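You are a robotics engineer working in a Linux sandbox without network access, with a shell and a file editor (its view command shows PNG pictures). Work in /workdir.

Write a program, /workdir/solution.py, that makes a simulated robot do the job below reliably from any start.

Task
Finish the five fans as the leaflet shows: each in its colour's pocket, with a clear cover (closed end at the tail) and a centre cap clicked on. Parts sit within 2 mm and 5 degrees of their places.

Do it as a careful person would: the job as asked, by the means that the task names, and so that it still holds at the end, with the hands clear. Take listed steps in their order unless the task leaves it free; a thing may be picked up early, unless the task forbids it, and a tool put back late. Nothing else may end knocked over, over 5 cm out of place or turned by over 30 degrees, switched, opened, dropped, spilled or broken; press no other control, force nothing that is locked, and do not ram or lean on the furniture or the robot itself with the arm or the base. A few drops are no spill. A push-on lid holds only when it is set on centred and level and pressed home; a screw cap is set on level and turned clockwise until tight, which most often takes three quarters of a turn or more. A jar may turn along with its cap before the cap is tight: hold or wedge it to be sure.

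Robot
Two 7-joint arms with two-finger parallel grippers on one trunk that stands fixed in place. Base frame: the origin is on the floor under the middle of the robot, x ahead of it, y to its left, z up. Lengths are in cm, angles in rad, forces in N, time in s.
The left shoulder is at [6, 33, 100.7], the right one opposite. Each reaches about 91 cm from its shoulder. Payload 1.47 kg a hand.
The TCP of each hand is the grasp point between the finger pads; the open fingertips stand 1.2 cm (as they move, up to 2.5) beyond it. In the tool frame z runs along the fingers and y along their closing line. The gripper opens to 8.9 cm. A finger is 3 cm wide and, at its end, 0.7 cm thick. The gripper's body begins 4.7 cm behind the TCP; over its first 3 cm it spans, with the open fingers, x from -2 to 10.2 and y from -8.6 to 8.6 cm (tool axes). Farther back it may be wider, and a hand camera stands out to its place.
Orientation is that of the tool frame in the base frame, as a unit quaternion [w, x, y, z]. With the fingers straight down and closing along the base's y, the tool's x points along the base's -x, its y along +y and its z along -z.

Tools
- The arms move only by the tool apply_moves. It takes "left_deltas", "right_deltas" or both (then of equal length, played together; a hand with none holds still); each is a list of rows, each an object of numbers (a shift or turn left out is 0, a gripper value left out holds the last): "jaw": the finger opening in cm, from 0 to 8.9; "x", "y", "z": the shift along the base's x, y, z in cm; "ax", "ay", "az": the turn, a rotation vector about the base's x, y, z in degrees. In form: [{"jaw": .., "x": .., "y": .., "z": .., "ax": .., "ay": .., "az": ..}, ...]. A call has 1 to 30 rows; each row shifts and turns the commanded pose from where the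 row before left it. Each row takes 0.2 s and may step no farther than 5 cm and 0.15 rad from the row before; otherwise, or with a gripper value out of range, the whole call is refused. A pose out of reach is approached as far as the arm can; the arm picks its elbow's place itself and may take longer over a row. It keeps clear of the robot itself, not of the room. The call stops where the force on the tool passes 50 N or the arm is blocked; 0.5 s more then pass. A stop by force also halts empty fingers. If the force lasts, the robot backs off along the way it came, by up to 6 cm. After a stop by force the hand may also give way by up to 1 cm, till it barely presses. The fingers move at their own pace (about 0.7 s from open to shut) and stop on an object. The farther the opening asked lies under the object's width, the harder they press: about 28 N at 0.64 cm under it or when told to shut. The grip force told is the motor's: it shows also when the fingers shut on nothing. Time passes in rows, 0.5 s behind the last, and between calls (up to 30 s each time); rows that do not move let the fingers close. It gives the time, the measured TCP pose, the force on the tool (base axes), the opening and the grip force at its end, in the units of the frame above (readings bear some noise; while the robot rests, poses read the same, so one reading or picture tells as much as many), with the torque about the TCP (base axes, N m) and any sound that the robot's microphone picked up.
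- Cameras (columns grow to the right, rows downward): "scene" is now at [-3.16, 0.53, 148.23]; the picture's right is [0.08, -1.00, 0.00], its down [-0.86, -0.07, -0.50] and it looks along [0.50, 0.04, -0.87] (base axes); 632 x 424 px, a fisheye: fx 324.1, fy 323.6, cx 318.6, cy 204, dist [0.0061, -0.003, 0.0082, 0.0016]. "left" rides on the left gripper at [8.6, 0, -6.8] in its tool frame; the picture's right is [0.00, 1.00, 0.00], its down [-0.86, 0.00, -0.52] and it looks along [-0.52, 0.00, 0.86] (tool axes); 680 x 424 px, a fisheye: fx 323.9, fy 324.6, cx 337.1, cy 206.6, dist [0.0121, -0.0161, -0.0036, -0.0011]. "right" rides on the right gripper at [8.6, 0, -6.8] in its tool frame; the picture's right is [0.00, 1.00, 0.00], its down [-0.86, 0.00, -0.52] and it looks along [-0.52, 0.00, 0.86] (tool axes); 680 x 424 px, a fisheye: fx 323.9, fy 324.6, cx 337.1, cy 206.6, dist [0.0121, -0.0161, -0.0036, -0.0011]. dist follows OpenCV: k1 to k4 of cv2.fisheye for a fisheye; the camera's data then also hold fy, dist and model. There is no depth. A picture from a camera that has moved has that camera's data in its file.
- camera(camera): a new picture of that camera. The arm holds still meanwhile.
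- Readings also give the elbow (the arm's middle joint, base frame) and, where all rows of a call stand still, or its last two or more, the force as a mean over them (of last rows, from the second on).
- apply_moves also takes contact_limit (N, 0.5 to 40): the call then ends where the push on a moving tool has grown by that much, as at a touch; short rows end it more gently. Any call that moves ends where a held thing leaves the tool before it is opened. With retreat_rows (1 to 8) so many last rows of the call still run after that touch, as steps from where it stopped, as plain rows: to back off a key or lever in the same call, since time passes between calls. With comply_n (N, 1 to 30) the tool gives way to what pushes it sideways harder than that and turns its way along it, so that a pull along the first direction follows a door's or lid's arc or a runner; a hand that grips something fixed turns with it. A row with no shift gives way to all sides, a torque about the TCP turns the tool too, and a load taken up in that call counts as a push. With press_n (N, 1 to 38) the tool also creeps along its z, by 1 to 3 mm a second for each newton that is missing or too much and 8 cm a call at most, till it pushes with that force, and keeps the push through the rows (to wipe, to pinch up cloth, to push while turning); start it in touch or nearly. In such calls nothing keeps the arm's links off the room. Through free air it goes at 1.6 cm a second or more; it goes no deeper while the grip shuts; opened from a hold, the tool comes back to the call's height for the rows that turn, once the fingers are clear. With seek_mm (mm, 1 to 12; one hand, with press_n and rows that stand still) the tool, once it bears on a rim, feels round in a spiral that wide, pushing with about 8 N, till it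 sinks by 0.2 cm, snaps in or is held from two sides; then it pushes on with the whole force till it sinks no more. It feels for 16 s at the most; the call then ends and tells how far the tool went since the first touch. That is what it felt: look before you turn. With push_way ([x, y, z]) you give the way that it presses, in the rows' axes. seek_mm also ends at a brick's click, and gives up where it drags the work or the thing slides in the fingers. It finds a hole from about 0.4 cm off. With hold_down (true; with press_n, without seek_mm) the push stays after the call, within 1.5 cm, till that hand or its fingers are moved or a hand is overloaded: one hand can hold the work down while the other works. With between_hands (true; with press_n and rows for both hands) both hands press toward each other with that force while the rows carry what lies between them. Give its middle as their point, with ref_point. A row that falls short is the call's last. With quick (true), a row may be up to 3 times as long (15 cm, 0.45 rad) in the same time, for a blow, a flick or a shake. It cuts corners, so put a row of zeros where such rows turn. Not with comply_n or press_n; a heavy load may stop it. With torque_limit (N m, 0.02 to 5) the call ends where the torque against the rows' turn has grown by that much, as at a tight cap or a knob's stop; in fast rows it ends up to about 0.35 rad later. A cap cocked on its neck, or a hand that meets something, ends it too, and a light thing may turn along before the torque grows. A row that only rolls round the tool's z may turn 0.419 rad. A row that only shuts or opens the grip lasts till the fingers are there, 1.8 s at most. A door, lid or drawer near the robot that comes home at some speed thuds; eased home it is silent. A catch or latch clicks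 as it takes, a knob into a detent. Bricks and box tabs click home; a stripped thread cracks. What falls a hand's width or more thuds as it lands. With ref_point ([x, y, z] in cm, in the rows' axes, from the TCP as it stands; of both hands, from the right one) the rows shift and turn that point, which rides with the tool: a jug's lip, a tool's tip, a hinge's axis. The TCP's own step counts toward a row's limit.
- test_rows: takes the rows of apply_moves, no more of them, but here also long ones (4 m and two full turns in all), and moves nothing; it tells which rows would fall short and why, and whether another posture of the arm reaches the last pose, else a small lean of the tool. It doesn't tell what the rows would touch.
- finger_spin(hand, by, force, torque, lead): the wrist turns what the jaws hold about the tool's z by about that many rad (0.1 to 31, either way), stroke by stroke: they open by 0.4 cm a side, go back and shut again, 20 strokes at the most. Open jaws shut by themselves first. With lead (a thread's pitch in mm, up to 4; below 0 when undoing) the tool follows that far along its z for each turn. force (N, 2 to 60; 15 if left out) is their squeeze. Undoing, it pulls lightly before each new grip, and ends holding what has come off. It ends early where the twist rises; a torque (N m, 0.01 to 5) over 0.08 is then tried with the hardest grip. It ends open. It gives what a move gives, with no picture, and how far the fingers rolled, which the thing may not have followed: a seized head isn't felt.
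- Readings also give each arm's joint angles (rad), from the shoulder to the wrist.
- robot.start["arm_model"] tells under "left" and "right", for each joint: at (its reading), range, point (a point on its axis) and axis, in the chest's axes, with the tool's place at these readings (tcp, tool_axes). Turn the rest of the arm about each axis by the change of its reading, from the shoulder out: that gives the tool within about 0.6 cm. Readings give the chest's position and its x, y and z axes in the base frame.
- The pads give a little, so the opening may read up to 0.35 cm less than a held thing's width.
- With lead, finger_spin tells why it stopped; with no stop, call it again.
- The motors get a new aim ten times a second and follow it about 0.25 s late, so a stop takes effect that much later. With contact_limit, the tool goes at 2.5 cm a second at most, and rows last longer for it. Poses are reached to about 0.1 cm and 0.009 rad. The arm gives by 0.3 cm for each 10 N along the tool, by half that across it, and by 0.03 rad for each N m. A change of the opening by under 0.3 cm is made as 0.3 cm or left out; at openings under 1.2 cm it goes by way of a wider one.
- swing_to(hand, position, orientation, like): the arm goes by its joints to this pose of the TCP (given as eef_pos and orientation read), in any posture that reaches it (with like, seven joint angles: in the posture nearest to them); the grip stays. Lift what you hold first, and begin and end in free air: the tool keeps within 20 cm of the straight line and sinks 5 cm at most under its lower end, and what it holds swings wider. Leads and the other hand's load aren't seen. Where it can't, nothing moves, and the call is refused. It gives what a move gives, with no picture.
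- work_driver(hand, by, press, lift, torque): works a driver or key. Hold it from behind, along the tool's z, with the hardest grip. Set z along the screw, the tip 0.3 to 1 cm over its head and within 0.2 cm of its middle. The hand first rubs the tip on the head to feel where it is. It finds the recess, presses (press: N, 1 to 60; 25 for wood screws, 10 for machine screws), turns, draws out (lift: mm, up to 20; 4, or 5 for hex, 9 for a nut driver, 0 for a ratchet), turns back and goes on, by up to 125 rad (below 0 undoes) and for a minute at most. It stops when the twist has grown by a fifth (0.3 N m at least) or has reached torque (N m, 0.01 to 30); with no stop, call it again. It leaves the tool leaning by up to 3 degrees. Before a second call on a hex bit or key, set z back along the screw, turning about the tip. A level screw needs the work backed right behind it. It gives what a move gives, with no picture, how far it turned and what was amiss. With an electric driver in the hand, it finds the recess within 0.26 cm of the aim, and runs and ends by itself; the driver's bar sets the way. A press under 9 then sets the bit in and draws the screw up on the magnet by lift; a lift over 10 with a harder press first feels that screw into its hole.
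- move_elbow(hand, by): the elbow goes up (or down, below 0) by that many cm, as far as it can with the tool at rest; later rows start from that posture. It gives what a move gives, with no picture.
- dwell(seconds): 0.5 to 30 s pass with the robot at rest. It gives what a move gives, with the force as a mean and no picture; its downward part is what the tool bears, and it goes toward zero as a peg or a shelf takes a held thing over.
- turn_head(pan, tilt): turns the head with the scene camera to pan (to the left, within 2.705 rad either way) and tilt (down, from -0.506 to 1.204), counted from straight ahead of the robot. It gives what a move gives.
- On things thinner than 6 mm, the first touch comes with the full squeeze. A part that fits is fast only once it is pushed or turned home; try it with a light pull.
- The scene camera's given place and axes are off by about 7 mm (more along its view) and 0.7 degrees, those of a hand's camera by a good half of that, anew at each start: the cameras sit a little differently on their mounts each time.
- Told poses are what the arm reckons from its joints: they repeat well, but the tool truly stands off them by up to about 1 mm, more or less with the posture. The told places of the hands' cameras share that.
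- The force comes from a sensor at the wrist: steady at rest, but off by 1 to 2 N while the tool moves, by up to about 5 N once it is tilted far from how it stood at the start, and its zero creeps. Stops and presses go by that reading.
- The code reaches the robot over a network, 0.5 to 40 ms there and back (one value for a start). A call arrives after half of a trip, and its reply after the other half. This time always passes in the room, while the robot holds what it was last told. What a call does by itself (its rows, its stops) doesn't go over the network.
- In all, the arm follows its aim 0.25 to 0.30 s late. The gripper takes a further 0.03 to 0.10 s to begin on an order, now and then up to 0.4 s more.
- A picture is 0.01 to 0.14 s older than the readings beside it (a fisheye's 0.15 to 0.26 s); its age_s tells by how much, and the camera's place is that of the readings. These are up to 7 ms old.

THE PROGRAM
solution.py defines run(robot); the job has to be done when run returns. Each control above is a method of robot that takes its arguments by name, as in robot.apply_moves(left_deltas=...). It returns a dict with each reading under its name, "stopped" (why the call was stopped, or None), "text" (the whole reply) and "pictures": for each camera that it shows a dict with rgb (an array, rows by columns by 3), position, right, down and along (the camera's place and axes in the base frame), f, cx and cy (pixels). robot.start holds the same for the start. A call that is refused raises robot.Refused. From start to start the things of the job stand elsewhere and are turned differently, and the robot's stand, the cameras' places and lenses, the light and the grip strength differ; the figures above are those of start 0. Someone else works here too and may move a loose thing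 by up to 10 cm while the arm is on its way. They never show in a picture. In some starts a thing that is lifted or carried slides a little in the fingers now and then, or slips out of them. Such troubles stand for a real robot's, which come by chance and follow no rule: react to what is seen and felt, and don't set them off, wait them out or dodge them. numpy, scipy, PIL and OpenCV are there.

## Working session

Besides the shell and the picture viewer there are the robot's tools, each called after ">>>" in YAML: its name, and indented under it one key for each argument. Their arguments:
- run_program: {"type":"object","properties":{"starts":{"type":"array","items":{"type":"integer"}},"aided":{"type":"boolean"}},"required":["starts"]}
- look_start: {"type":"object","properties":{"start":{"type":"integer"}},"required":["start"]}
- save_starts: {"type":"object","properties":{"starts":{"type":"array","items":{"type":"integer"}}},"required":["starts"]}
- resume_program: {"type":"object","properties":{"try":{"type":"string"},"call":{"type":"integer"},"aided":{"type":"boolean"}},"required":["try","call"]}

Start 0 reads:
time: 0.0
left_eef_pos: [43.62, 15.44, 106.34]
left_orientation: [0.0, 0.001, 1.0, 0.0]
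left_force: [0.0, 0.0, 0.0]
left_wrist_torque: [0.0, 0.0, 0.0]
left_width: 8.87
left_finger_force: 0.1
left_joint angles: [0.7, -0.223, -0.232, 1.993, -0.052, 1.367, -2.66]
left_elbow: [5.6, 34.92, 130.4]
right_eef_pos: [35.5, -60.14, 107.97]
right_orientation: [0.0, 0.0, 1.0, 0.0]
right_force: [0.0, 0.0, 0.0]
right_wrist_torque: [0.0, 0.0, 0.0]
right_width: 8.87
right_finger_force: 0.1
right_joint angles: [-0.913, -0.267, 0.145, 1.991, 0.038, 1.414, 2.363]
right_elbow: [4.91, -30.4, 130.3]
chest position: [-0.01, -0.01, 100.71]
chest axes: [[1.0, -0.0002, 0.0], [0.0002, 1.0, 0.0], [0.0, 0.0, 1.0]]
head pan, tilt: [0.075, 1.049]
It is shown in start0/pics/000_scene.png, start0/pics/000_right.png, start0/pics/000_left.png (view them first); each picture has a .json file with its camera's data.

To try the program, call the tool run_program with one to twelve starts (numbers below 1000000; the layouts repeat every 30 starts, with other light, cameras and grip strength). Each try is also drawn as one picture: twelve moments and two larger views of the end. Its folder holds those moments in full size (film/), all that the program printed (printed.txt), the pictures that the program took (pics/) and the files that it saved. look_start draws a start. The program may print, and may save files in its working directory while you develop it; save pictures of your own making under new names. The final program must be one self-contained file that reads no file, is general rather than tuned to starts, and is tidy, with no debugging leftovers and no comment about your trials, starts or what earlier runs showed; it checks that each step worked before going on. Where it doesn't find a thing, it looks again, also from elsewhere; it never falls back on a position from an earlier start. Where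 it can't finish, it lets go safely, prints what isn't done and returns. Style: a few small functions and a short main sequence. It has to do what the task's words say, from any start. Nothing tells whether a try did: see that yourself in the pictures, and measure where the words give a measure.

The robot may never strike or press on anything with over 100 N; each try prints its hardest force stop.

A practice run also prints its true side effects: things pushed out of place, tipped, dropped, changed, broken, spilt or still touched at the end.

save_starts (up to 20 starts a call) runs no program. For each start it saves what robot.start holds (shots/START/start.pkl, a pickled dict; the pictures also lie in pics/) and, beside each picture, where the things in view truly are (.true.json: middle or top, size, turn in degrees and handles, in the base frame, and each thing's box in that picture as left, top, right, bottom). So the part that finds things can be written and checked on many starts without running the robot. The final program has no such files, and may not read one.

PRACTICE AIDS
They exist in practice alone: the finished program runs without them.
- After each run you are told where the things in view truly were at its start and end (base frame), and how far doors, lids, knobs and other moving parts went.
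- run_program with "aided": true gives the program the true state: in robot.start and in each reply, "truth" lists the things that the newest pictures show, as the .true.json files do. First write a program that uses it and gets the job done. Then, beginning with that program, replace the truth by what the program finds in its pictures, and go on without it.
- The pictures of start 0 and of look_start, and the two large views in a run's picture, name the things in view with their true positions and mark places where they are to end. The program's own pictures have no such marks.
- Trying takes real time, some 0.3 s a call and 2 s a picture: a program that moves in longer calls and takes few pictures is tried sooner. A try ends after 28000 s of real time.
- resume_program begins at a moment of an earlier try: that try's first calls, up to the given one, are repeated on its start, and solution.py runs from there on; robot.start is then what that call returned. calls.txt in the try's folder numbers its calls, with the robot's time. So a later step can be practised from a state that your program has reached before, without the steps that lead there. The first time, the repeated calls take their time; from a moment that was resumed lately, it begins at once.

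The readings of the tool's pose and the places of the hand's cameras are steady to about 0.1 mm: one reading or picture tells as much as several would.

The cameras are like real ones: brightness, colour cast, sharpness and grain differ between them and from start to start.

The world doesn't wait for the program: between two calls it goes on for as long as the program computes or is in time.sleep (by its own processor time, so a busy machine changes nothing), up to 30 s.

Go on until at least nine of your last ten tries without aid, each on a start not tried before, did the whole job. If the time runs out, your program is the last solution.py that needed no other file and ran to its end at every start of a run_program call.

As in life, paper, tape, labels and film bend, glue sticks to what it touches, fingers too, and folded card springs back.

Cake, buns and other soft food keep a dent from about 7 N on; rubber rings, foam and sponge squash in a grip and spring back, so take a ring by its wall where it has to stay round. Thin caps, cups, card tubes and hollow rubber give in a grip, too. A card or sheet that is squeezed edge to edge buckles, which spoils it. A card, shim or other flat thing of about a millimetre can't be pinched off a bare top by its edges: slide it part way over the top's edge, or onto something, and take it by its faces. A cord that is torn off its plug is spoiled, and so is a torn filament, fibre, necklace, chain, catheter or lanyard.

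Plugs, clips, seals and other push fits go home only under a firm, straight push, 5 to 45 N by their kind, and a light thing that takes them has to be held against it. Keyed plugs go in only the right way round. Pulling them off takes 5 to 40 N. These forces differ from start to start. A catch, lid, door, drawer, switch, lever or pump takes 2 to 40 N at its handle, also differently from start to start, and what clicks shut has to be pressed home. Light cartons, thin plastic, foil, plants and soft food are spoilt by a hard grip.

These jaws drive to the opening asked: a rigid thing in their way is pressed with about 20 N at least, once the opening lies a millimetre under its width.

```bash
cd /workdir; ls -laR . | head -50; cat start0/pics/*.json; nproc; free -g; python3 -V; pip list 2>/dev/null
```

```text
.:
total 16
drwxr-xr-x  4 agent agent 4096 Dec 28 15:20 .
drwxr-xr-x 22 root  root  4096 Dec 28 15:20 ..
drwxr-xr-x  2 agent agent 4096 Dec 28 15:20 pics
drwxr-xr-x  3 agent agent 4096 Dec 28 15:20 start0

./pics:
total 8
drwxr-xr-x 2 agent agent 4096 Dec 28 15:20 .
drwxr-xr-x 4 agent agent 4096 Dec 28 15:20 ..

./start0:
total 12
drwxr-xr-x 3 agent agent 4096 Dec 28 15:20 .
drwxr-xr-x 4 agent agent 4096 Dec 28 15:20 ..
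drwxr-xr-x 2 agent agent 4096 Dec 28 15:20 pics

./start0/pics:
total 1196
drwxr-xr-x 2 agent agent   4096 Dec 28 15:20 .
drwxr-xr-x 3 agent agent   4096 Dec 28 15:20 ..
-rw-r--r-- 1 agent agent    272 Jan  1  1970 000_left.json
-rw-r--r-- 1 agent agent 372559 Jan  1  1970 000_left.png
-rw-r--r-- 1 agent agent    272 Jan  1  1970 000_right.json
-rw-r--r-- 1 agent agent 419073 Jan  1  1970 000_right.png
-rw-r--r-- 1 agent agent    270 Jan  1  1970 000_scene.json
-rw-r--r-- 1 agent agent 406510 Jan  1  1970 000_scene.png
{"position": [34.95, 15.42, 113.23], "right": [-0.0001, 1.0, 0.0007], "down": [0.8558, -0.0003, 0.5173], "along": [0.5173, 0.0006, -0.8558], "f": 323.9, "cx": 337.1, "cy": 206.6, "fy": 324.6, "dist": [0.0121, -0.0161, -0.0036, -0.0011], "model": "fisheye", "age_s": 0.237}{"position": [26.9, -60.15, 114.68], "right": [-0.0016, 1.0, -0.0004], "down": [0.8556, 0.0015, 0.5177], "along": [0.5177, 0.0005, -0.8556], "f": 323.9, "cx": 337.1, "cy": 206.6, "fy": 324.6, "dist": [0.0121, -0.0161, -0.0036, -0.0011], "model": "fisheye", "age_s": 0.237}{"position": [-3.16, 0.53, 148.23], "right": [0.0754, -0.9972, 0.0], "down": [-0.8648, -0.0654, -0.4978], "along": [0.4964, 0.0375, -0.8673], "f": 324.1, "cx": 318.6, "cy": 204.0, "fy": 323.6, "dist": [0.0061, -0.003, 0.0082, 0.0016], "model": "fisheye", "age_s": 0.186}2
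               total        used        free      shared  buff/cache   available
Mem:               3           0           3           0           0           3
Swap:              0           0           0
Python 3.13.15
```

View /workdir/start0/pics/000_scene.png

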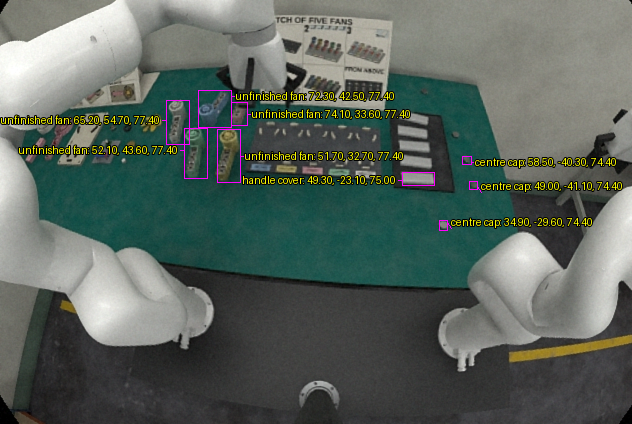

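View /workdir/start0/pics/000_right.png

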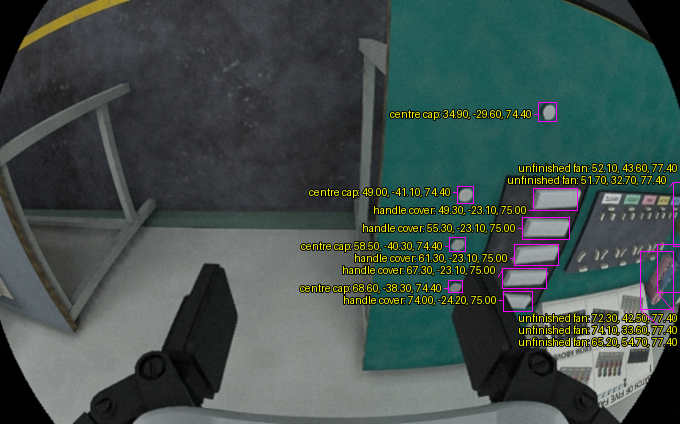

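View /workdir/start0/pics/000_left.png

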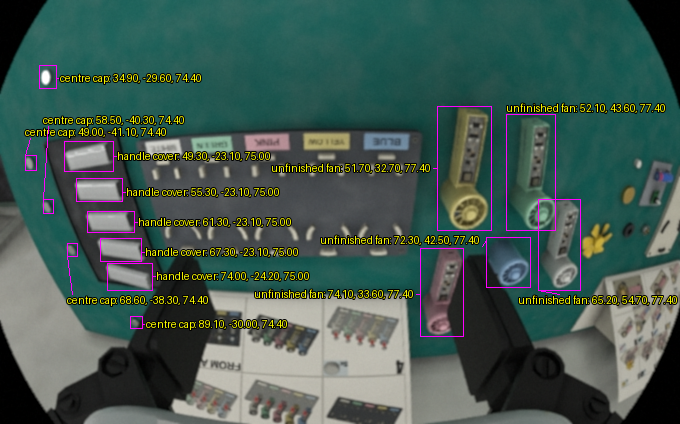

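>>> save_starts:
  starts: [0,1,2,3,4,5,6,7,8,9,10,11,12,13,14,15,16,17,18,19]

```text
shots/0: start.pkl, pics/000_scene.true.json, pics/000_right.true.json, pics/000_left.true.json
shots/1: start.pkl, pics/000_scene.true.json, pics/000_right.true.json, pics/000_left.true.json
shots/2: start.pkl, pics/000_scene.true.json, pics/000_right.true.json, pics/000_left.true.json
shots/3: start.pkl, pics/000_scene.true.json, pics/000_right.true.json, pics/000_left.true.json
shots/4: start.pkl, pics/000_scene.true.json, pics/000_right.true.json, pics/000_left.true.json
shots/5: start.pkl, pics/000_scene.true.json, pics/000_right.true.json, pics/000_left.true.json
shots/6: start.pkl, pics/000_scene.true.json, pics/000_right.true.json, pics/000_left.true.json
shots/7: start.pkl, pics/000_scene.true.json, pics/000_right.true.json, pics/000_left.true.json
shots/8: start.pkl, pics/000_scene.true.json, pics/000_right.true.json, pics/000_left.true.json
shots/9: start.pkl, pics/000_scene.true.json, pics/000_right.true.json, pics/000_left.true.json
shots/10: start.pkl, pics/000_scene.true.json, pics/000_right.true.json, pics/000_left.true.json
shots/11: start.pkl, pics/000_scene.true.json, pics/000_right.true.json, pics/000_left.true.json
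shots/12: start.pkl, pics/000_scene.true.json, pics/000_right.true.json, pics/000_left.true.json
shots/13: start.pkl, pics/000_scene.true.json, pics/000_right.true.json, pics/000_left.true.json
shots/14: start.pkl, pics/000_scene.true.json, pics/000_right.true.json, pics/000_left.true.json
shots/15: start.pkl, pics/000_scene.true.json, pics/000_right.true.json, pics/000_left.true.json
shots/16: start.pkl, pics/000_scene.true.json, pics/000_right.true.json, pics/000_left.true.json
shots/17: start.pkl, pics/000_scene.true.json, pics/000_right.true.json, pics/000_left.true.json
shots/18: start.pkl, pics/000_scene.true.json, pics/000_right.true.json, pics/000_left.true.json
shots/19: start.pkl, pics/000_scene.true.json, pics/000_right.true.json, pics/000_left.true.json
```

>>> look_start:
  start: 1

```text
time: 0.0
left_eef_pos: [32.59, 62.97, 108.93]
left_orientation: [0.0, 0.0, 1.0, 0.0]
left_force: [0.0, 0.0, 0.0]
left_wrist_torque: [0.0, 0.0, 0.0]
left_width: 8.89
left_finger_force: 0.1
left_joint angles: [-0.99, -0.264, 0.124, 1.962, 0.033, 1.442, 2.267]
left_elbow: [5.1, 30.5, 130.3]
right_eef_pos: [37.77, -57.38, 106.39]
right_orientation: [0.0, 0.0, 1.0, 0.0]
right_force: [0.0, 0.0, 0.0]
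right_wrist_torque: [0.0, 0.0, 0.0]
right_width: 8.89
right_finger_force: 0.1
right_joint angles: [-0.728, -0.267, 0.063, 2.039, 0.017, 1.37, 2.471]
right_elbow: [4.19, -31.02, 130.29]
chest position: [-0.01, 0.02, 100.69]
chest axes: [[1.0, -0.0002, 0.0], [0.0002, 1.0, 0.0], [0.0, 0.0, 1.0]]
head pan, tilt: [0.469, 0.897]
pictures: runs/002_start1/pics/000_scene.png, runs/002_start1/pics/000_right.png, runs/002_start1/pics/000_left.png
```

View /workdir/runs/002_start1/pics/000_scene.png

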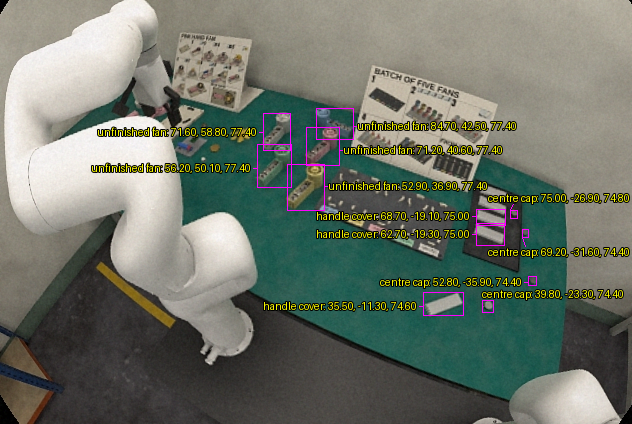

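```bash
cd /workdir; mkdir -p dev v; cat > dev/mont.py <<'E'
import sys,cv2,numpy as np
def mont(ims,cols,out,scale=1):
    ims=[cv2.imread(i) if isinstance(i,str) else i for i in ims]
    if scale!=1: ims=[cv2.resize(i,None,fx=scale,fy=scale,interpolation=cv2.INTER_AREA if scale<1 else cv2.INTER_CUBIC) for i in ims]
    h=max(i.shape[0] for i in ims);w=max(i.shape[1] for i in ims)
    rows=(len(ims)+cols-1)//cols
    M=np.zeros((rows*h,cols*w,3),np.uint8)
    for k,i in enumerate(ims):
        if i.ndim==2: i=cv2.cvtColor(i,cv2.COLOR_GRAY2BGR)
        M[k//cols*h:k//cols*h+i.shape[0],k%cols*w:k%cols*w+i.shape[1]]=i
    cv2.imwrite(out,M)
if __name__=='__main__':
    mont(sys.argv[4:],int(sys.argv[1]),sys.argv[3],float(sys.argv[2]))
E
python3 dev/mont.py 3 1 v/a.png $(for i in 2 3 4 5 6 7 8 9 10; do echo shots/$i/pics/000_scene.png; done)
python3 dev/mont.py 3 1 v/b.png $(for i in 11 12 13 14 15 16 17 18 19; do echo shots/$i/pics/000_scene.png; done)
```

```text
(no output)
```

>>> save_starts:
  starts: [20,21,22,23,24,25,26,27,28,29]

```text
shots/20: start.pkl, pics/000_scene.true.json, pics/000_right.true.json, pics/000_left.true.json
shots/21: start.pkl, pics/000_scene.true.json, pics/000_right.true.json, pics/000_left.true.json
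shots/22: start.pkl, pics/000_scene.true.json, pics/000_right.true.json, pics/000_left.true.json
shots/23: start.pkl, pics/000_scene.true.json, pics/000_right.true.json, pics/000_left.true.json
shots/24: start.pkl, pics/000_scene.true.json, pics/000_right.true.json, pics/000_left.true.json
shots/25: start.pkl, pics/000_scene.true.json, pics/000_right.true.json, pics/000_left.true.json
shots/26: start.pkl, pics/000_scene.true.json, pics/000_right.true.json, pics/000_left.true.json
shots/27: start.pkl, pics/000_scene.true.json, pics/000_right.true.json, pics/000_left.true.json
shots/28: start.pkl, pics/000_scene.true.json, pics/000_right.true.json, pics/000_left.true.json
shots/29: start.pkl, pics/000_scene.true.json, pics/000_right.true.json, pics/000_left.true.json
```

View /workdir/v/a.png

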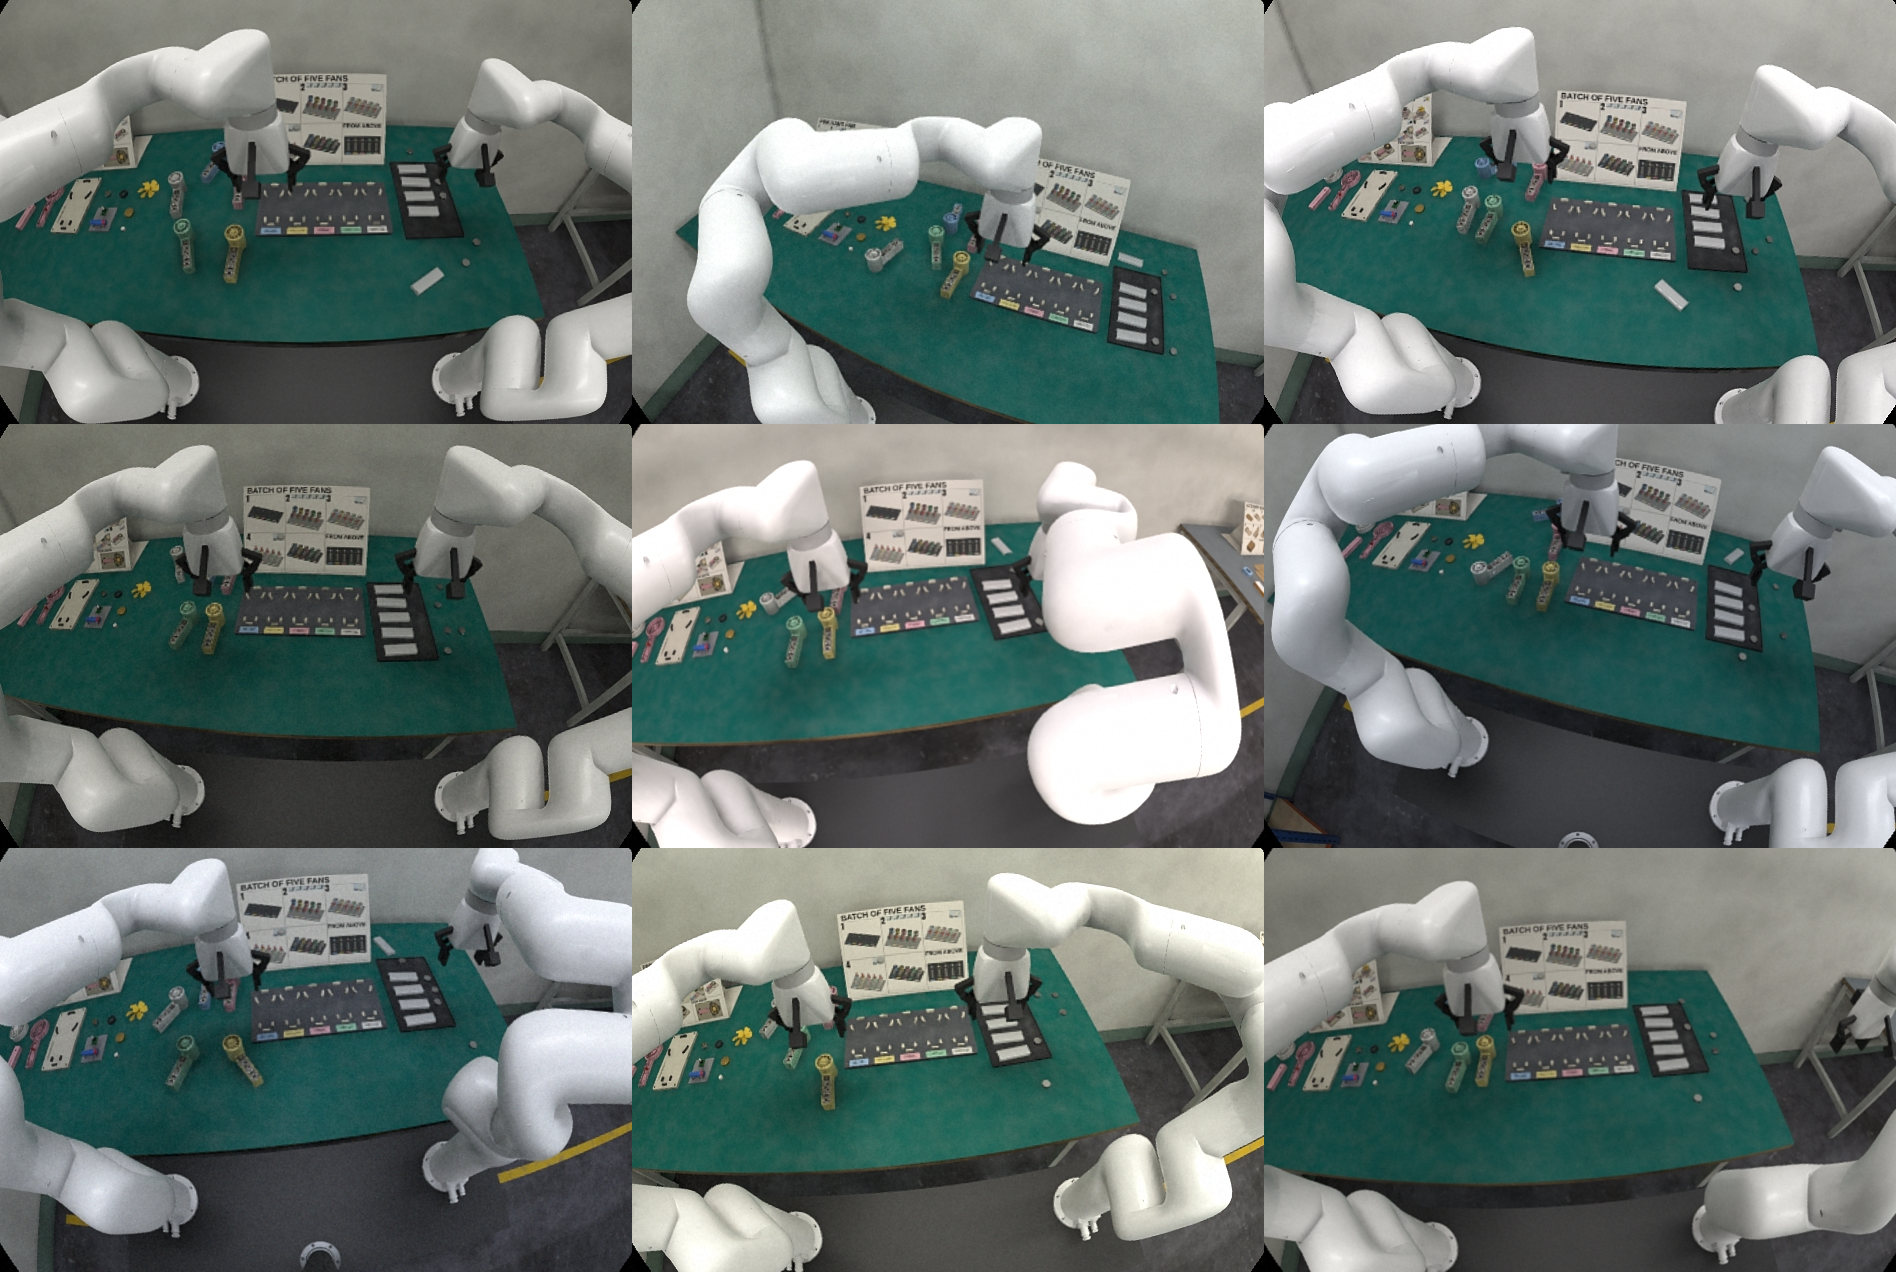

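View /workdir/v/b.png

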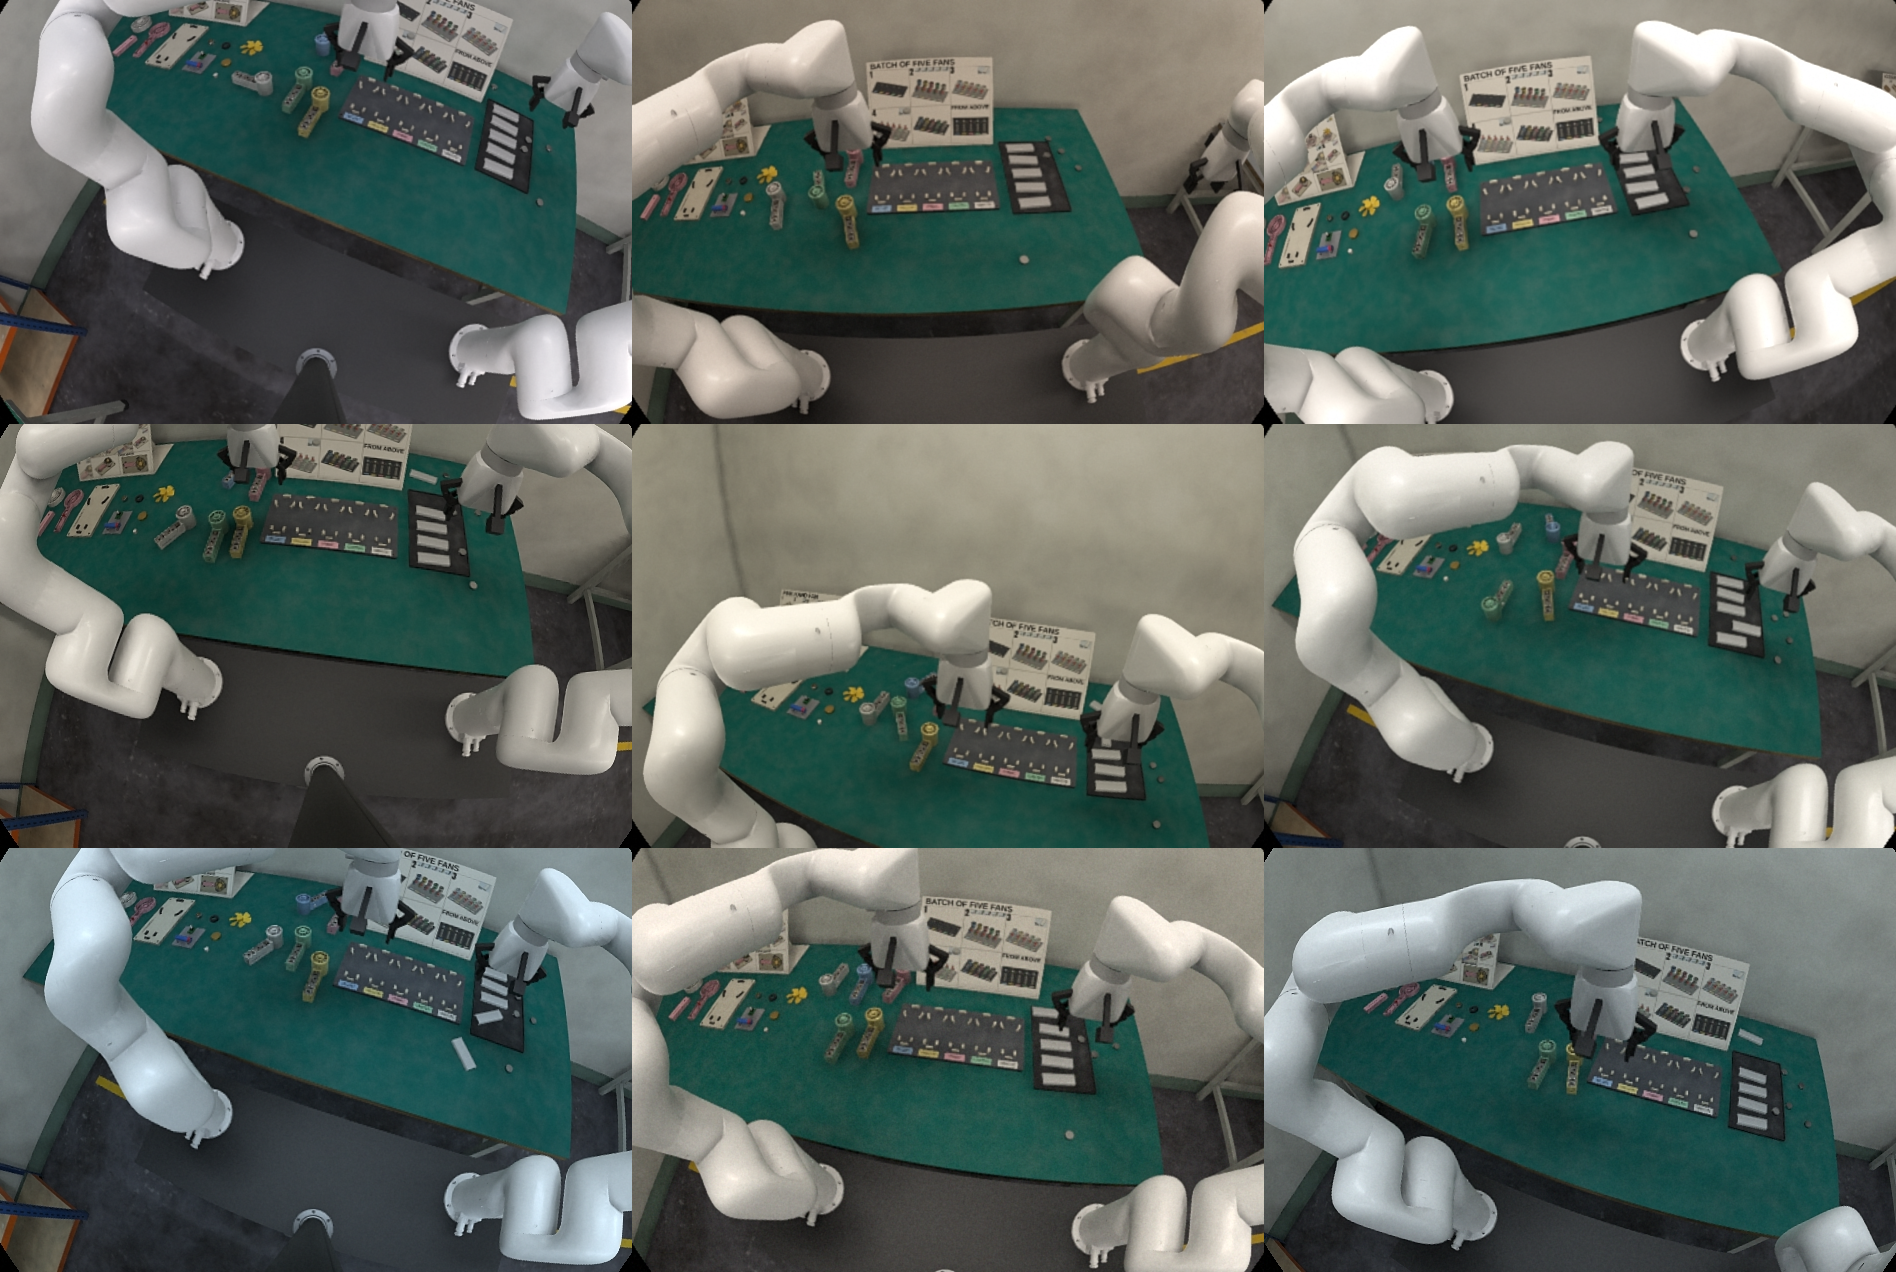

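```bash
cd /workdir; cat > dev/tab.py <<'E'
import json,pickle,numpy as np
for s in range(30):
    th={}
    for c in('scene','left','right'):
        for t in json.load(open(f'shots/{s}/pics/000_{c}.true.json'))['things']:
            th[(t['name'],tuple(t['centre']))]=t
    d=pickle.load(open(f'shots/{s}/start.pkl','rb'))
    print(s,'L',d['left_eef_pos'],'R',d['right_eef_pos'],d['head pan, tilt'],d['left_orientation'],d['right_orientation'])
    for n in sorted({k[0] for k in th}):
        print('   ',n[-5:],' '.join(f"({t['centre'][0]},{t['centre'][1]},{t['centre'][2]}|{t['yaw']:.0f}{'' if t['tilt']==0 else ' T%s'%t['tilt']})" for k,t in th.items() if k[0]==n))
E
python3 dev/tab.py
```

```text
0 L [43.62, 15.44, 106.34] R [35.5, -60.14, 107.97] [0.075, 1.049] [0.0, 0.001, 1.0, 0.0] [0.0, 0.0, 1.0, 0.0]
    e cap (34.9,-29.6,74.4|51) (49.0,-41.1,74.4|-68) (58.5,-40.3,74.4|-146) (68.6,-38.3,74.4|66) (89.1,-30.0,74.4|-25)
    cover (49.3,-23.1,75.0|3) (55.3,-23.1,75.0|-2) (61.3,-23.1,75.0|1) (67.3,-23.1,75.0|-4) (74.0,-24.2,75.0|169)
    d fan (72.3,42.5,77.4|78) (51.7,32.7,77.4|-90) (74.1,33.6,77.4|-90) (52.1,43.6,77.4|-81) (65.2,54.7,77.4|-79)
1 L [32.59, 62.97, 108.93] R [37.77, -57.38, 106.39] [0.469, 0.897] [0.0, 0.0, 1.0, 0.0] [0.0, 0.0, 1.0, 0.0]
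    e cap (39.8,-23.3,74.4|-34) (52.8,-35.9,74.4|-135) (69.2,-31.6,74.4|20) (75.0,-26.9,74.8|-88) (80.9,-26.7,74.8|-88)
    cover (35.5,-11.3,74.6|-138) (62.7,-19.3,75.0|0) (68.7,-19.1,75.0|3) (74.6,-18.9,75.0|-2) (80.6,-18.7,75.0|4)
    utton (49.8,76.0,74.4|-90)
    d fan (84.7,42.5,77.4|-7) (52.9,36.9,77.4|-99) (71.2,40.6,77.4|-101) (56.2,50.1,77.4|-96) (71.6,58.8,77.4|-89)
2 L [38.24, 8.53, 106.46] R [45.87, -33.79, 100.28] [-0.023, 0.873] [0.0, 0.0, 1.0, 0.0] [0.0, 0.001, 1.0, 0.0]
    e cap (37.0,-42.2,74.4|169) (43.6,-47.8,74.4|67) (61.3,-41.2,74.8|-90) (67.3,-41.2,74.8|-90) (82.6,-34.6,74.4|-28)
     tray (61.3,-35.2,74.4|-90)
    cover (32.3,-29.7,74.6|-149) (55.3,-33.1,75.0|-2) (61.3,-33.1,75.0|1) (67.3,-33.1,75.0|-4) (73.3,-33.1,75.0|2)
    d fan (75.9,33.5,77.4|-109) (40.5,21.2,77.4|-93) (65.0,22.9,77.4|-88) (42.7,35.5,77.4|-74) (61.7,43.5,77.4|-81)
3 L [44.7, 12.02, 104.85] R [33.82, -61.76, 99.65] [0.4, 0.649] [0.0, 0.0, 1.0, 0.0] [-0.001, 0.0, 1.0, 0.0]
    e cap (54.3,-36.2,74.8|-90) (52.4,-42.7,74.4|-11) (74.2,-43.8,74.4|-16) (73.9,-36.2,74.8|111) (84.9,-41.2,74.4|-23)
    cover (54.3,-28.1,75.0|3) (60.3,-28.1,75.0|-2) (66.3,-28.1,75.0|1) (72.3,-28.1,75.0|-4) (87.0,-27.5,74.6|-6)
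    d fan (83.0,38.9,77.4|98) (57.3,27.8,77.4|-92) (77.9,27.4,77.4|-92) (65.7,38.0,77.4|-65) (56.6,52.5,77.4|78)
4 L [42.27, 18.88, 107.85] R [41.01, -21.4, 106.07] [0.143, 0.836] [0.0, 0.0, 1.0, 0.0] [0.0, 0.0, 1.0, -0.001]
    e cap (40.6,-35.3,74.4|-62) (52.9,-36.4,74.8|-145) (53.6,-43.5,74.4|72) (58.7,-49.7,74.4|-38) (75.7,-45.3,74.4|-100)
     tray (61.3,-30.2,74.4|-90)
    cover (37.0,-15.9,74.6|-43) (55.3,-28.1,75.0|-2) (61.3,-28.1,75.0|1) (67.3,-28.1,75.0|-4) (73.3,-28.1,75.0|2)
    d fan (78.9,44.3,77.4|38) (45.1,24.5,77.4|-67) (72.7,27.8,77.4|-95) (53.9,38.2,77.4|-95) (56.6,46.6,77.4|-87)
5 L [41.79, 19.94, 106.04] R [41.22, -21.07, 107.16] [0.031, 0.922] [0.0, 0.0, 1.0, 0.0] [0.0, 0.001, 1.0, 0.0]
    e cap (55.8,-43.5,74.4|-8) (47.9,-36.9,74.4|173) (55.7,-38.6,74.4|131) (66.0,-37.5,74.4|-13) (74.8,-40.3,74.4|50)
     tray (60.2,-23.9,74.4|-88)
    cover (48.1,-22.2,75.0|5) (54.1,-22.0,75.0|0) (60.1,-21.8,75.0|3) (66.1,-21.6,75.0|-2) (72.1,-21.4,75.0|4)
    d fan (78.0,39.8,77.4|-91) (52.8,32.8,77.4|-92) (76.6,32.1,77.4|-92) (53.7,42.7,77.4|-105) (82.3,53.8,77.4|-69)
6 L [44.37, 13.12, 104.55] R [43.05, -31.55, 101.37] [-0.182, 0.892] [0.0, 0.0, 1.0, 0.0] [-0.001, 0.001, 1.0, 0.001]
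    e cap (53.8,-40.2,74.8|-88) (59.4,-44.6,74.4|-8) (63.5,-49.0,74.4|108) (71.4,-50.0,74.4|160) (77.8,-39.5,74.8|-88)
     tray (65.6,-33.9,74.4|-88)
    cover (53.6,-32.1,75.0|5) (59.5,-32.0,75.0|0) (65.5,-31.8,75.0|3) (71.5,-31.6,75.0|-2) (92.4,-39.4,74.6|105)
    d fan (88.1,30.4,77.4|89) (58.9,22.9,77.4|-88) (75.6,21.1,77.4|-95) (57.3,33.7,77.4|-96) (78.2,42.2,77.4|44)
7 L [44.61, 12.3, 105.98] R [42.44, -25.09, 108.92] [0.239, 0.983] [0.001, 0.0, 1.0, -0.001] [-0.001, 0.0, 1.0, 0.0]
    e cap (54.3,-36.2,74.8|-90) (47.4,-32.5,74.4|111) (66.3,-36.2,74.8|-90) (58.8,-47.7,74.4|-68) (79.8,-47.3,74.4|16)
     tray (66.3,-30.2,74.4|-90)
    cover (54.3,-28.1,75.0|3) (60.3,-28.1,75.0|-2) (66.3,-28.1,75.0|1) (72.3,-28.1,75.0|-4) (90.1,-31.4,74.6|-126)
    d fan (92.4,38.4,77.4|-149) (55.4,27.4,77.4|-87) (76.2,31.1,77.4|-84) (55.4,36.9,77.4|-86) (59.2,47.5,77.4|62)
8 L [44.99, 10.94, 100.65] R [45.07, -39.95, 103.62] [-0.133, 1.009] [0.0, -0.001, 1.0, 0.0] [0.001, -0.001, 1.0, -0.001]
    e cap (38.6,-52.3,74.4|-177) (55.3,-46.2,74.8|-90) (60.4,-47.2,74.8|131) (65.8,-46.5,74.8|109) (74.9,-40.2,74.8|-70)
     tray (61.3,-40.2,74.4|-90)
    cover (49.3,-38.1,75.0|3) (55.3,-38.1,75.0|-2) (61.3,-38.1,75.0|1) (67.3,-38.1,75.0|-4) (84.0,-36.2,74.6|-71)
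    d fan (70.2,26.3,77.4|-91) (40.8,13.7,77.4|-60) (68.0,17.9,77.4|-93) (42.5,31.4,77.4|-114) (62.7,37.6,77.4|-127)
9 L [42.26, 18.95, 102.38] R [42.85, -17.41, 102.25] [-0.136, 0.92] [0.0, 0.0, 1.0, 0.0] [0.0, 0.0, 1.0, 0.0]
    e cap (39.5,-34.3,74.4|126) (54.4,-36.2,74.8|-55) (65.7,-49.5,74.4|131) (75.0,-43.1,74.4|-167) (74.1,-49.6,74.4|-103)
     tray (63.2,-29.2,74.4|-87)
    cover (51.2,-27.7,75.0|6) (57.1,-27.4,75.0|1) (63.1,-27.1,75.0|4) (69.1,-26.8,75.0|-1) (75.1,-26.5,75.0|5)
    d fan (82.6,37.4,77.4|-95) (47.3,25.7,77.4|-86) (76.9,27.8,77.4|-92) (62.3,37.5,77.4|-104) (76.1,48.7,77.4|-114)
10 L [44.08, 14.26, 106.08] R [30.97, -64.3, 107.54] [-0.084, 0.85] [0.0, 0.0, 1.0, 0.0] [0.0, 0.0, 1.0, 0.001]
    e cap (41.9,-37.5,74.4|-76) (58.6,-49.3,74.4|-36) (69.5,-42.7,74.8|53) (65.4,-51.1,74.4|101) (83.3,-45.1,74.4|-145)
    cover (54.3,-33.1,75.0|3) (60.3,-33.1,75.0|-2) (66.3,-33.1,75.0|1) (72.3,-33.1,75.0|-4) (78.3,-33.1,75.0|2)
    d fan (91.0,38.1,77.4|172) (59.1,22.8,77.4|-94) (81.5,24.4,77.4|-103) (57.3,31.1,77.4|-101) (64.9,44.9,77.4|-117)
11 L [44.14, 13.72, 104.54] R [57.72, -29.19, 100.96] [0.417, 1.159] [-0.001, 0.0, 1.0, -0.001] [0.0, 0.0, 1.0, 0.0]
    e cap (52.1,-43.7,74.4|-6) (74.7,-46.2,74.4|-69) (68.6,-36.2,74.8|-91) (73.3,-37.4,74.8|15) (92.0,-23.1,74.4|24)
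     tray (68.7,-30.2,74.4|-91)
    cover (56.7,-27.9,75.0|2) (62.7,-28.0,75.0|-3) (68.7,-28.1,75.0|0) (74.7,-28.2,75.0|-5) (80.7,-28.3,75.0|1)
    d fan (83.4,38.2,77.4|101) (50.1,27.6,77.4|-91) (76.4,28.5,77.4|-96) (56.1,35.8,77.4|-91) (54.8,50.9,77.4|176)
12 L [43.24, 16.46, 105.62] R [34.59, -61.06, 104.26] [-0.045, 0.911] [0.0, 0.001, 1.0, 0.0] [0.0, 0.0, 1.0, -0.001]
    e cap (35.6,-21.7,74.4|-53) (68.5,-47.1,74.4|160) (76.7,-43.1,74.4|127) (74.4,-37.0,74.8|38) (83.7,-40.0,74.4|87)
    cover (54.3,-28.1,75.0|3) (60.3,-28.1,75.0|-2) (66.3,-28.1,75.0|1) (72.3,-28.1,75.0|-4) (78.3,-28.1,75.0|2)
    d fan (94.5,38.6,77.4|138) (48.5,25.7,77.4|-75) (71.1,27.9,77.4|-91) (62.2,38.0,77.4|106) (55.5,51.6,77.4|-77)
13 L [43.54, 15.7, 106.4] R [40.54, -22.18, 103.06] [-0.201, 0.918] [0.0, 0.0, 1.0, 0.0] [0.0, 0.0, 1.0, 0.0]
    e cap (36.0,-41.2,74.4|-7) (51.4,-45.6,74.4|89) (58.8,-52.6,74.4|30) (78.9,-45.2,74.4|45) (89.2,-27.3,74.4|-20)
     tray (61.3,-35.2,74.4|-90)
    cover (49.3,-33.1,75.0|3) (54.9,-31.9,75.0|177) (61.3,-33.1,75.0|1) (67.3,-33.1,75.0|-4) (73.3,-33.1,75.0|2)
    d fan (85.3,36.9,77.4|102) (51.9,22.3,77.4|-86) (73.6,26.5,77.4|-82) (50.9,33.6,77.4|-101) (74.1,46.4,77.4|99)
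14 L [48.43, 22.58, 99.5] R [40.61, -22.17, 103.14] [0.145, 1.201] [0.001, 0.0, 1.0, 0.0] [0.001, 0.0, 1.0, 0.0]
    e cap (42.9,-35.1,74.4|161) (53.8,-32.5,74.8|178) (72.3,-40.4,74.4|23) (69.4,-30.9,74.8|-86) (88.3,-30.4,74.4|-37)
     tray (61.3,-25.2,74.4|-90)
    cover (49.3,-23.1,75.0|3) (55.3,-23.1,75.0|-2) (61.3,-23.1,75.0|1) (67.3,-23.1,75.0|-4) (85.0,-21.9,74.6|-13)
    d fan (76.7,41.4,77.4|-108) (49.4,32.3,77.4|-87) (71.6,32.1,77.4|-92) (47.2,39.5,77.4|-90) (49.8,54.1,77.4|-127)
15 L [44.33, 13.36, 105.57] R [43.01, -17.36, 104.58] [0.286, 0.517] [0.001, 0.001, 1.0, -0.001] [0.001, 0.002, 1.0, 0.0]
    e cap (42.6,-41.8,74.4|-79) (58.7,-45.5,74.4|-126) (66.3,-36.2,74.8|-90) (64.0,-43.5,74.4|170) (78.6,-46.7,74.4|-130)
     tray (66.3,-30.2,74.4|-90)
    cover (54.3,-28.1,75.0|3) (60.3,-28.1,75.0|-2) (66.4,-27.2,75.0|4) (74.9,-27.8,75.0|-93) (87.7,-27.5,74.6|-38)
    d fan (83.2,38.8,77.4|64) (55.4,27.8,77.4|-93) (78.6,29.1,77.4|-90) (64.2,39.1,77.4|-61) (66.9,49.6,77.4|86)
16 L [45.09, 10.39, 100.82] R [47.6, -26.85, 101.89] [0.269, 0.96] [-0.001, -0.001, 1.0, 0.0] [0.001, 0.0, 1.0, 0.0]
    e cap (51.1,-44.0,74.4|-131) (59.7,-49.3,74.4|101) (67.4,-44.4,74.4|-147) (70.5,-49.4,74.4|-126) (92.5,-30.5,74.4|109)
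     tray (66.3,-30.2,74.4|-90)
    cover (54.3,-28.1,75.0|3) (59.9,-33.3,75.0|-1) (66.3,-28.1,75.0|1) (72.3,-28.1,75.0|-4) (78.3,-28.1,75.0|2)
    d fan (86.9,38.2,77.4|118) (54.3,28.3,77.4|-68) (71.6,27.7,77.4|-89) (49.6,42.3,77.4|89) (77.9,50.8,77.4|92)
17 L [45.52, 8.29, 104.91] R [48.41, -22.55, 100.05] [0.337, 1.101] [0.0, 0.0, 1.0, 0.0] [0.0, 0.0, 1.0, 0.0]
    e cap (43.7,-39.4,74.4|65) (64.5,-48.3,74.4|-121) (64.0,-41.4,74.8|-105) (71.6,-42.1,74.8|-163) (88.8,-42.5,74.4|-103)
     tray (66.3,-35.2,74.4|-90)
    cover (43.5,-24.7,74.6|126) (58.9,-31.4,75.0|33) (66.3,-33.1,75.0|1) (72.3,-33.1,75.0|-4) (78.3,-33.1,75.0|2)
    d fan (87.2,34.6,77.4|61) (52.4,21.6,77.4|-87) (81.8,23.4,77.4|-94) (61.6,30.5,77.4|-89) (59.6,41.3,77.4|-115)
18 L [43.17, 16.58, 107.12] R [41.7, -20.03, 102.47] [0.15, 0.937] [-0.001, 0.001, 1.0, 0.0] [0.0, 0.0, 1.0, 0.0]
    e cap (29.9,-25.5,74.4|-174) (61.9,-43.3,74.4|-60) (57.2,-35.0,74.4|160) (62.1,-30.8,74.8|3) (67.8,-42.3,74.4|-133)
     tray (58.3,-24.3,74.4|-88)
    cover (46.3,-22.7,75.0|5) (52.3,-22.5,75.0|0) (58.3,-22.3,75.0|3) (64.3,-22.0,75.0|-2) (71.4,-19.8,75.0|-177)
    d fan (72.4,42.7,77.4|-92) (52.3,32.7,77.4|-93) (74.7,30.5,77.4|-104) (48.8,41.6,77.4|-97) (75.0,53.9,77.4|83)
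19 L [36.78, 13.42, 107.67] R [31.66, -63.77, 103.34] [0.344, 0.836] [-0.001, 0.0, 1.0, 0.0] [0.0, 0.0, 1.0, 0.0]
    e cap (59.0,-48.2,74.4|67) (60.3,-36.2,74.8|-90) (64.3,-41.5,74.4|-117) (74.4,-47.2,74.4|-69) (78.6,-40.7,74.4|-1)
    cover (54.3,-28.1,75.0|3) (60.3,-28.1,75.0|-2) (66.3,-28.1,75.0|1) (72.3,-28.1,75.0|-4)
    d fan (83.1,35.7,77.4|-82) (54.6,26.0,77.4|-74) (75.4,27.0,77.4|92) (52.6,35.2,77.4|-88) (73.3,47.3,77.4|-83)
20 L [43.21, 16.58, 100.64] R [45.74, -66.03, 99.89] [0.38, 0.923] [0.0, 0.0, 1.0, 0.0] [0.001, 0.001, 1.0, -0.001]
    e cap (38.9,-26.9,74.4|53) (55.9,-27.1,74.8|-145) (54.9,-36.8,74.4|-127) (66.7,-35.8,74.4|52) (85.6,-31.3,74.4|170)
    cover (54.3,-18.1,75.0|3) (60.3,-18.1,75.0|-2) (66.3,-18.1,75.0|1) (72.3,-18.1,75.0|-4) (78.3,-18.1,75.0|2)
    d fan (78.7,46.2,77.4|-94) (51.3,37.1,77.4|-90) (76.6,37.1,77.4|-92) (55.4,44.2,77.4|-93) (69.9,56.4,77.4|-100)
21 L [43.15, 16.82, 104.59] R [42.6, -18.08, 108.09] [0.138, 0.944] [-0.001, 0.0, 1.0, 0.0] [0.001, 0.0, 1.0, 0.0]
    e cap (37.3,-18.7,74.4|32) (55.4,-38.2,74.4|-84) (62.6,-40.7,74.4|-153) (67.3,-31.2,74.8|-90) (76.9,-38.4,74.4|41)
     tray (61.3,-25.2,74.4|-90)
    cover (49.3,-23.1,75.0|3) (55.3,-23.1,75.0|-2) (61.3,-23.1,75.0|1) (67.3,-23.1,75.0|-4) (73.3,-23.1,75.0|2)
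    d fan (79.8,40.4,77.4|-91) (54.8,32.3,77.4|-88) (74.2,33.0,77.4|-93) (46.1,42.8,77.4|-85) (72.6,52.8,77.4|-88)
22 L [43.65, 15.42, 102.47] R [33.48, -62.12, 102.18] [0.035, 0.792] [0.0, 0.001, 1.0, 0.0] [0.0, 0.0, 1.0, 0.0]
    e cap (36.0,-23.6,74.4|-134) (61.3,-38.3,74.8|-84) (56.4,-43.3,74.4|-73) (66.2,-44.9,74.4|44) (74.8,-37.6,74.8|123)
    cover (54.9,-28.6,75.0|3) (60.9,-28.6,75.0|-2) (66.9,-28.6,75.0|1) (72.9,-28.6,75.0|-4) (78.6,-29.6,75.0|-178)
    d fan (78.5,36.4,77.4|97) (56.0,27.4,77.4|-92) (77.5,28.2,77.4|-93) (51.5,36.0,77.4|-99) (58.9,44.8,77.4|83)
23 L [45.55, 21.59, 102.77] R [44.34, -13.32, 101.45] [0.194, 1.082] [0.001, 0.001, 1.0, 0.0] [0.0, 0.001, 1.0, 0.0]
    e cap (40.0,-27.8,74.4|-88) (57.1,-35.5,74.4|-160) (63.5,-36.1,74.4|-161) (71.6,-34.2,74.4|113) (87.8,-25.3,74.4|-41)
     tray (61.3,-20.2,74.4|-90)
    cover (49.3,-18.1,75.0|3) (55.3,-18.1,75.0|-2) (61.3,-18.1,75.0|1) (67.3,-18.1,75.0|-4) (86.4,-16.5,74.6|-69)
    d fan (71.5,47.7,77.4|-64) (52.8,37.8,77.4|-88) (76.6,37.6,77.4|-92) (53.1,49.4,77.4|-75) (66.5,60.0,77.4|-82)
24 L [42.35, 18.71, 101.12] R [45.04, -66.79, 100.27] [0.134, 0.918] [0.0, 0.0, 1.0, 0.0] [0.0, 0.0, 1.0, 0.0]
    e cap (37.9,-20.7,74.4|135) (55.3,-31.2,74.8|-90) (47.1,-37.9,74.4|116) (70.2,-31.1,74.8|61) (83.2,-35.7,74.4|-62)
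    cover (41.0,-8.8,74.6|-23) (48.9,-25.3,75.0|1) (61.3,-23.1,75.0|1) (67.3,-23.1,75.0|-4) (73.3,-23.1,75.0|2)
    d fan (73.6,40.9,77.4|-92) (54.1,32.8,77.4|-94) (71.9,33.0,77.4|-93) (52.8,40.3,77.4|-93) (74.6,51.6,77.4|-68)
25 L [43.48, 24.86, 101.23] R [58.42, -22.82, 99.38] [-0.15, 1.101] [0.0, 0.0, 1.0, 0.0] [0.0, 0.0, 1.0, 0.0]
    e cap (34.9,-22.0,74.4|-111) (52.5,-34.5,74.4|-64) (58.9,-31.4,74.4|-26) (67.6,-33.5,74.4|-158) (74.6,-38.6,74.4|-79)
     tray (66.3,-20.2,74.4|-90)
    cover (54.3,-18.1,75.0|3) (60.3,-18.1,75.0|-2) (66.3,-18.1,75.0|1) (72.3,-18.1,75.0|-4) (78.3,-18.1,75.0|2)
    d fan (85.4,46.5,77.4|-85) (56.4,38.0,77.4|-103) (79.1,38.3,77.4|-88) (65.6,49.3,77.4|91) (78.3,60.9,77.4|-113)
26 L [44.87, 11.34, 101.15] R [51.41, -38.81, 99.0] [-0.468, 1.201] [-0.001, -0.001, 1.0, 0.0] [0.0, 0.001, 1.0, 0.0]
    e cap (39.1,-47.2,74.4|160) (51.5,-54.9,74.4|176) (62.2,-46.9,74.8|-171) (67.3,-46.2,74.8|-90) (63.7,-55.9,74.4|-59)
     tray (61.3,-40.2,74.4|-90)
    cover (40.9,-35.3,74.6|13) (52.5,-39.4,75.0|156) (61.3,-38.1,75.0|1) (67.3,-38.1,75.0|-4) (73.3,-38.1,75.0|2)
    d fan (88.0,27.3,77.4|173) (48.2,16.7,77.4|-78) (72.0,20.7,77.4|-92) (48.9,26.0,77.4|-92) (72.6,37.9,77.4|-15)
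27 L [44.27, 13.58, 104.15] R [32.88, -62.69, 104.94] [0.246, 1.066] [0.0, 0.0, 1.0, 0.0] [0.0, 0.0, 1.0, 0.0]
    e cap (39.4,-38.9,74.4|-12) (50.7,-42.5,74.4|-161) (62.8,-37.7,74.8|-12) (67.9,-43.6,74.4|92) (71.7,-37.0,74.8|162)
    cover (40.6,-30.5,74.6|-78) (55.3,-28.1,75.0|-2) (61.3,-28.1,75.0|1) (67.3,-28.1,75.0|-4) (73.3,-28.1,75.0|2)
    d fan (64.8,37.0,77.4|104) (44.8,27.8,77.4|-87) (71.6,27.1,77.4|-92) (48.8,44.6,77.4|-144) (66.3,48.6,77.4|92)
28 L [37.74, 10.54, 107.53] R [48.05, -28.09, 98.98] [0.452, 0.846] [0.0, 0.0, 1.0, 0.001] [0.0, 0.0, 1.0, 0.0]
    e cap (35.6,-27.9,74.4|177) (54.9,-36.0,74.8|-98) (63.0,-37.9,74.8|177) (72.3,-36.2,74.8|-90) (88.6,-31.2,74.4|66)
     tray (66.3,-30.2,74.4|-90)
    cover (33.6,-11.4,74.6|179) (56.4,-27.2,75.0|-16) (66.3,-28.1,75.0|1) (72.3,-28.1,75.0|-4) (78.3,-28.1,75.0|2)
    d fan (84.0,33.7,77.4|-70) (50.9,27.0,77.4|-100) (75.4,18.8,77.4|13) (56.8,36.5,77.4|-90) (65.1,46.8,77.4|67)
29 L [45.09, 10.33, 105.49] R [42.27, -26.34, 103.87] [0.014, 0.812] [0.0, 0.0, 1.0, 0.0] [0.0, 0.0, 1.0, 0.001]
    e cap (42.2,-42.2,74.4|29) (60.6,-48.3,74.4|16) (61.3,-36.2,74.8|-90) (55.4,-45.0,74.4|135) (87.7,-34.8,74.4|106)
     tray (61.3,-30.2,74.4|-90)
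    cover (32.4,-27.0,74.6|-94) (51.3,-27.0,75.0|164) (61.3,-28.1,75.0|1) (67.3,-28.1,75.0|-4) (73.3,-28.1,75.0|2)
    d fan (71.6,35.2,77.4|-87) (53.3,27.1,77.4|-89) (71.6,27.1,77.4|-92) (49.5,38.9,77.4|-100) (69.3,48.6,77.4|-103)
```

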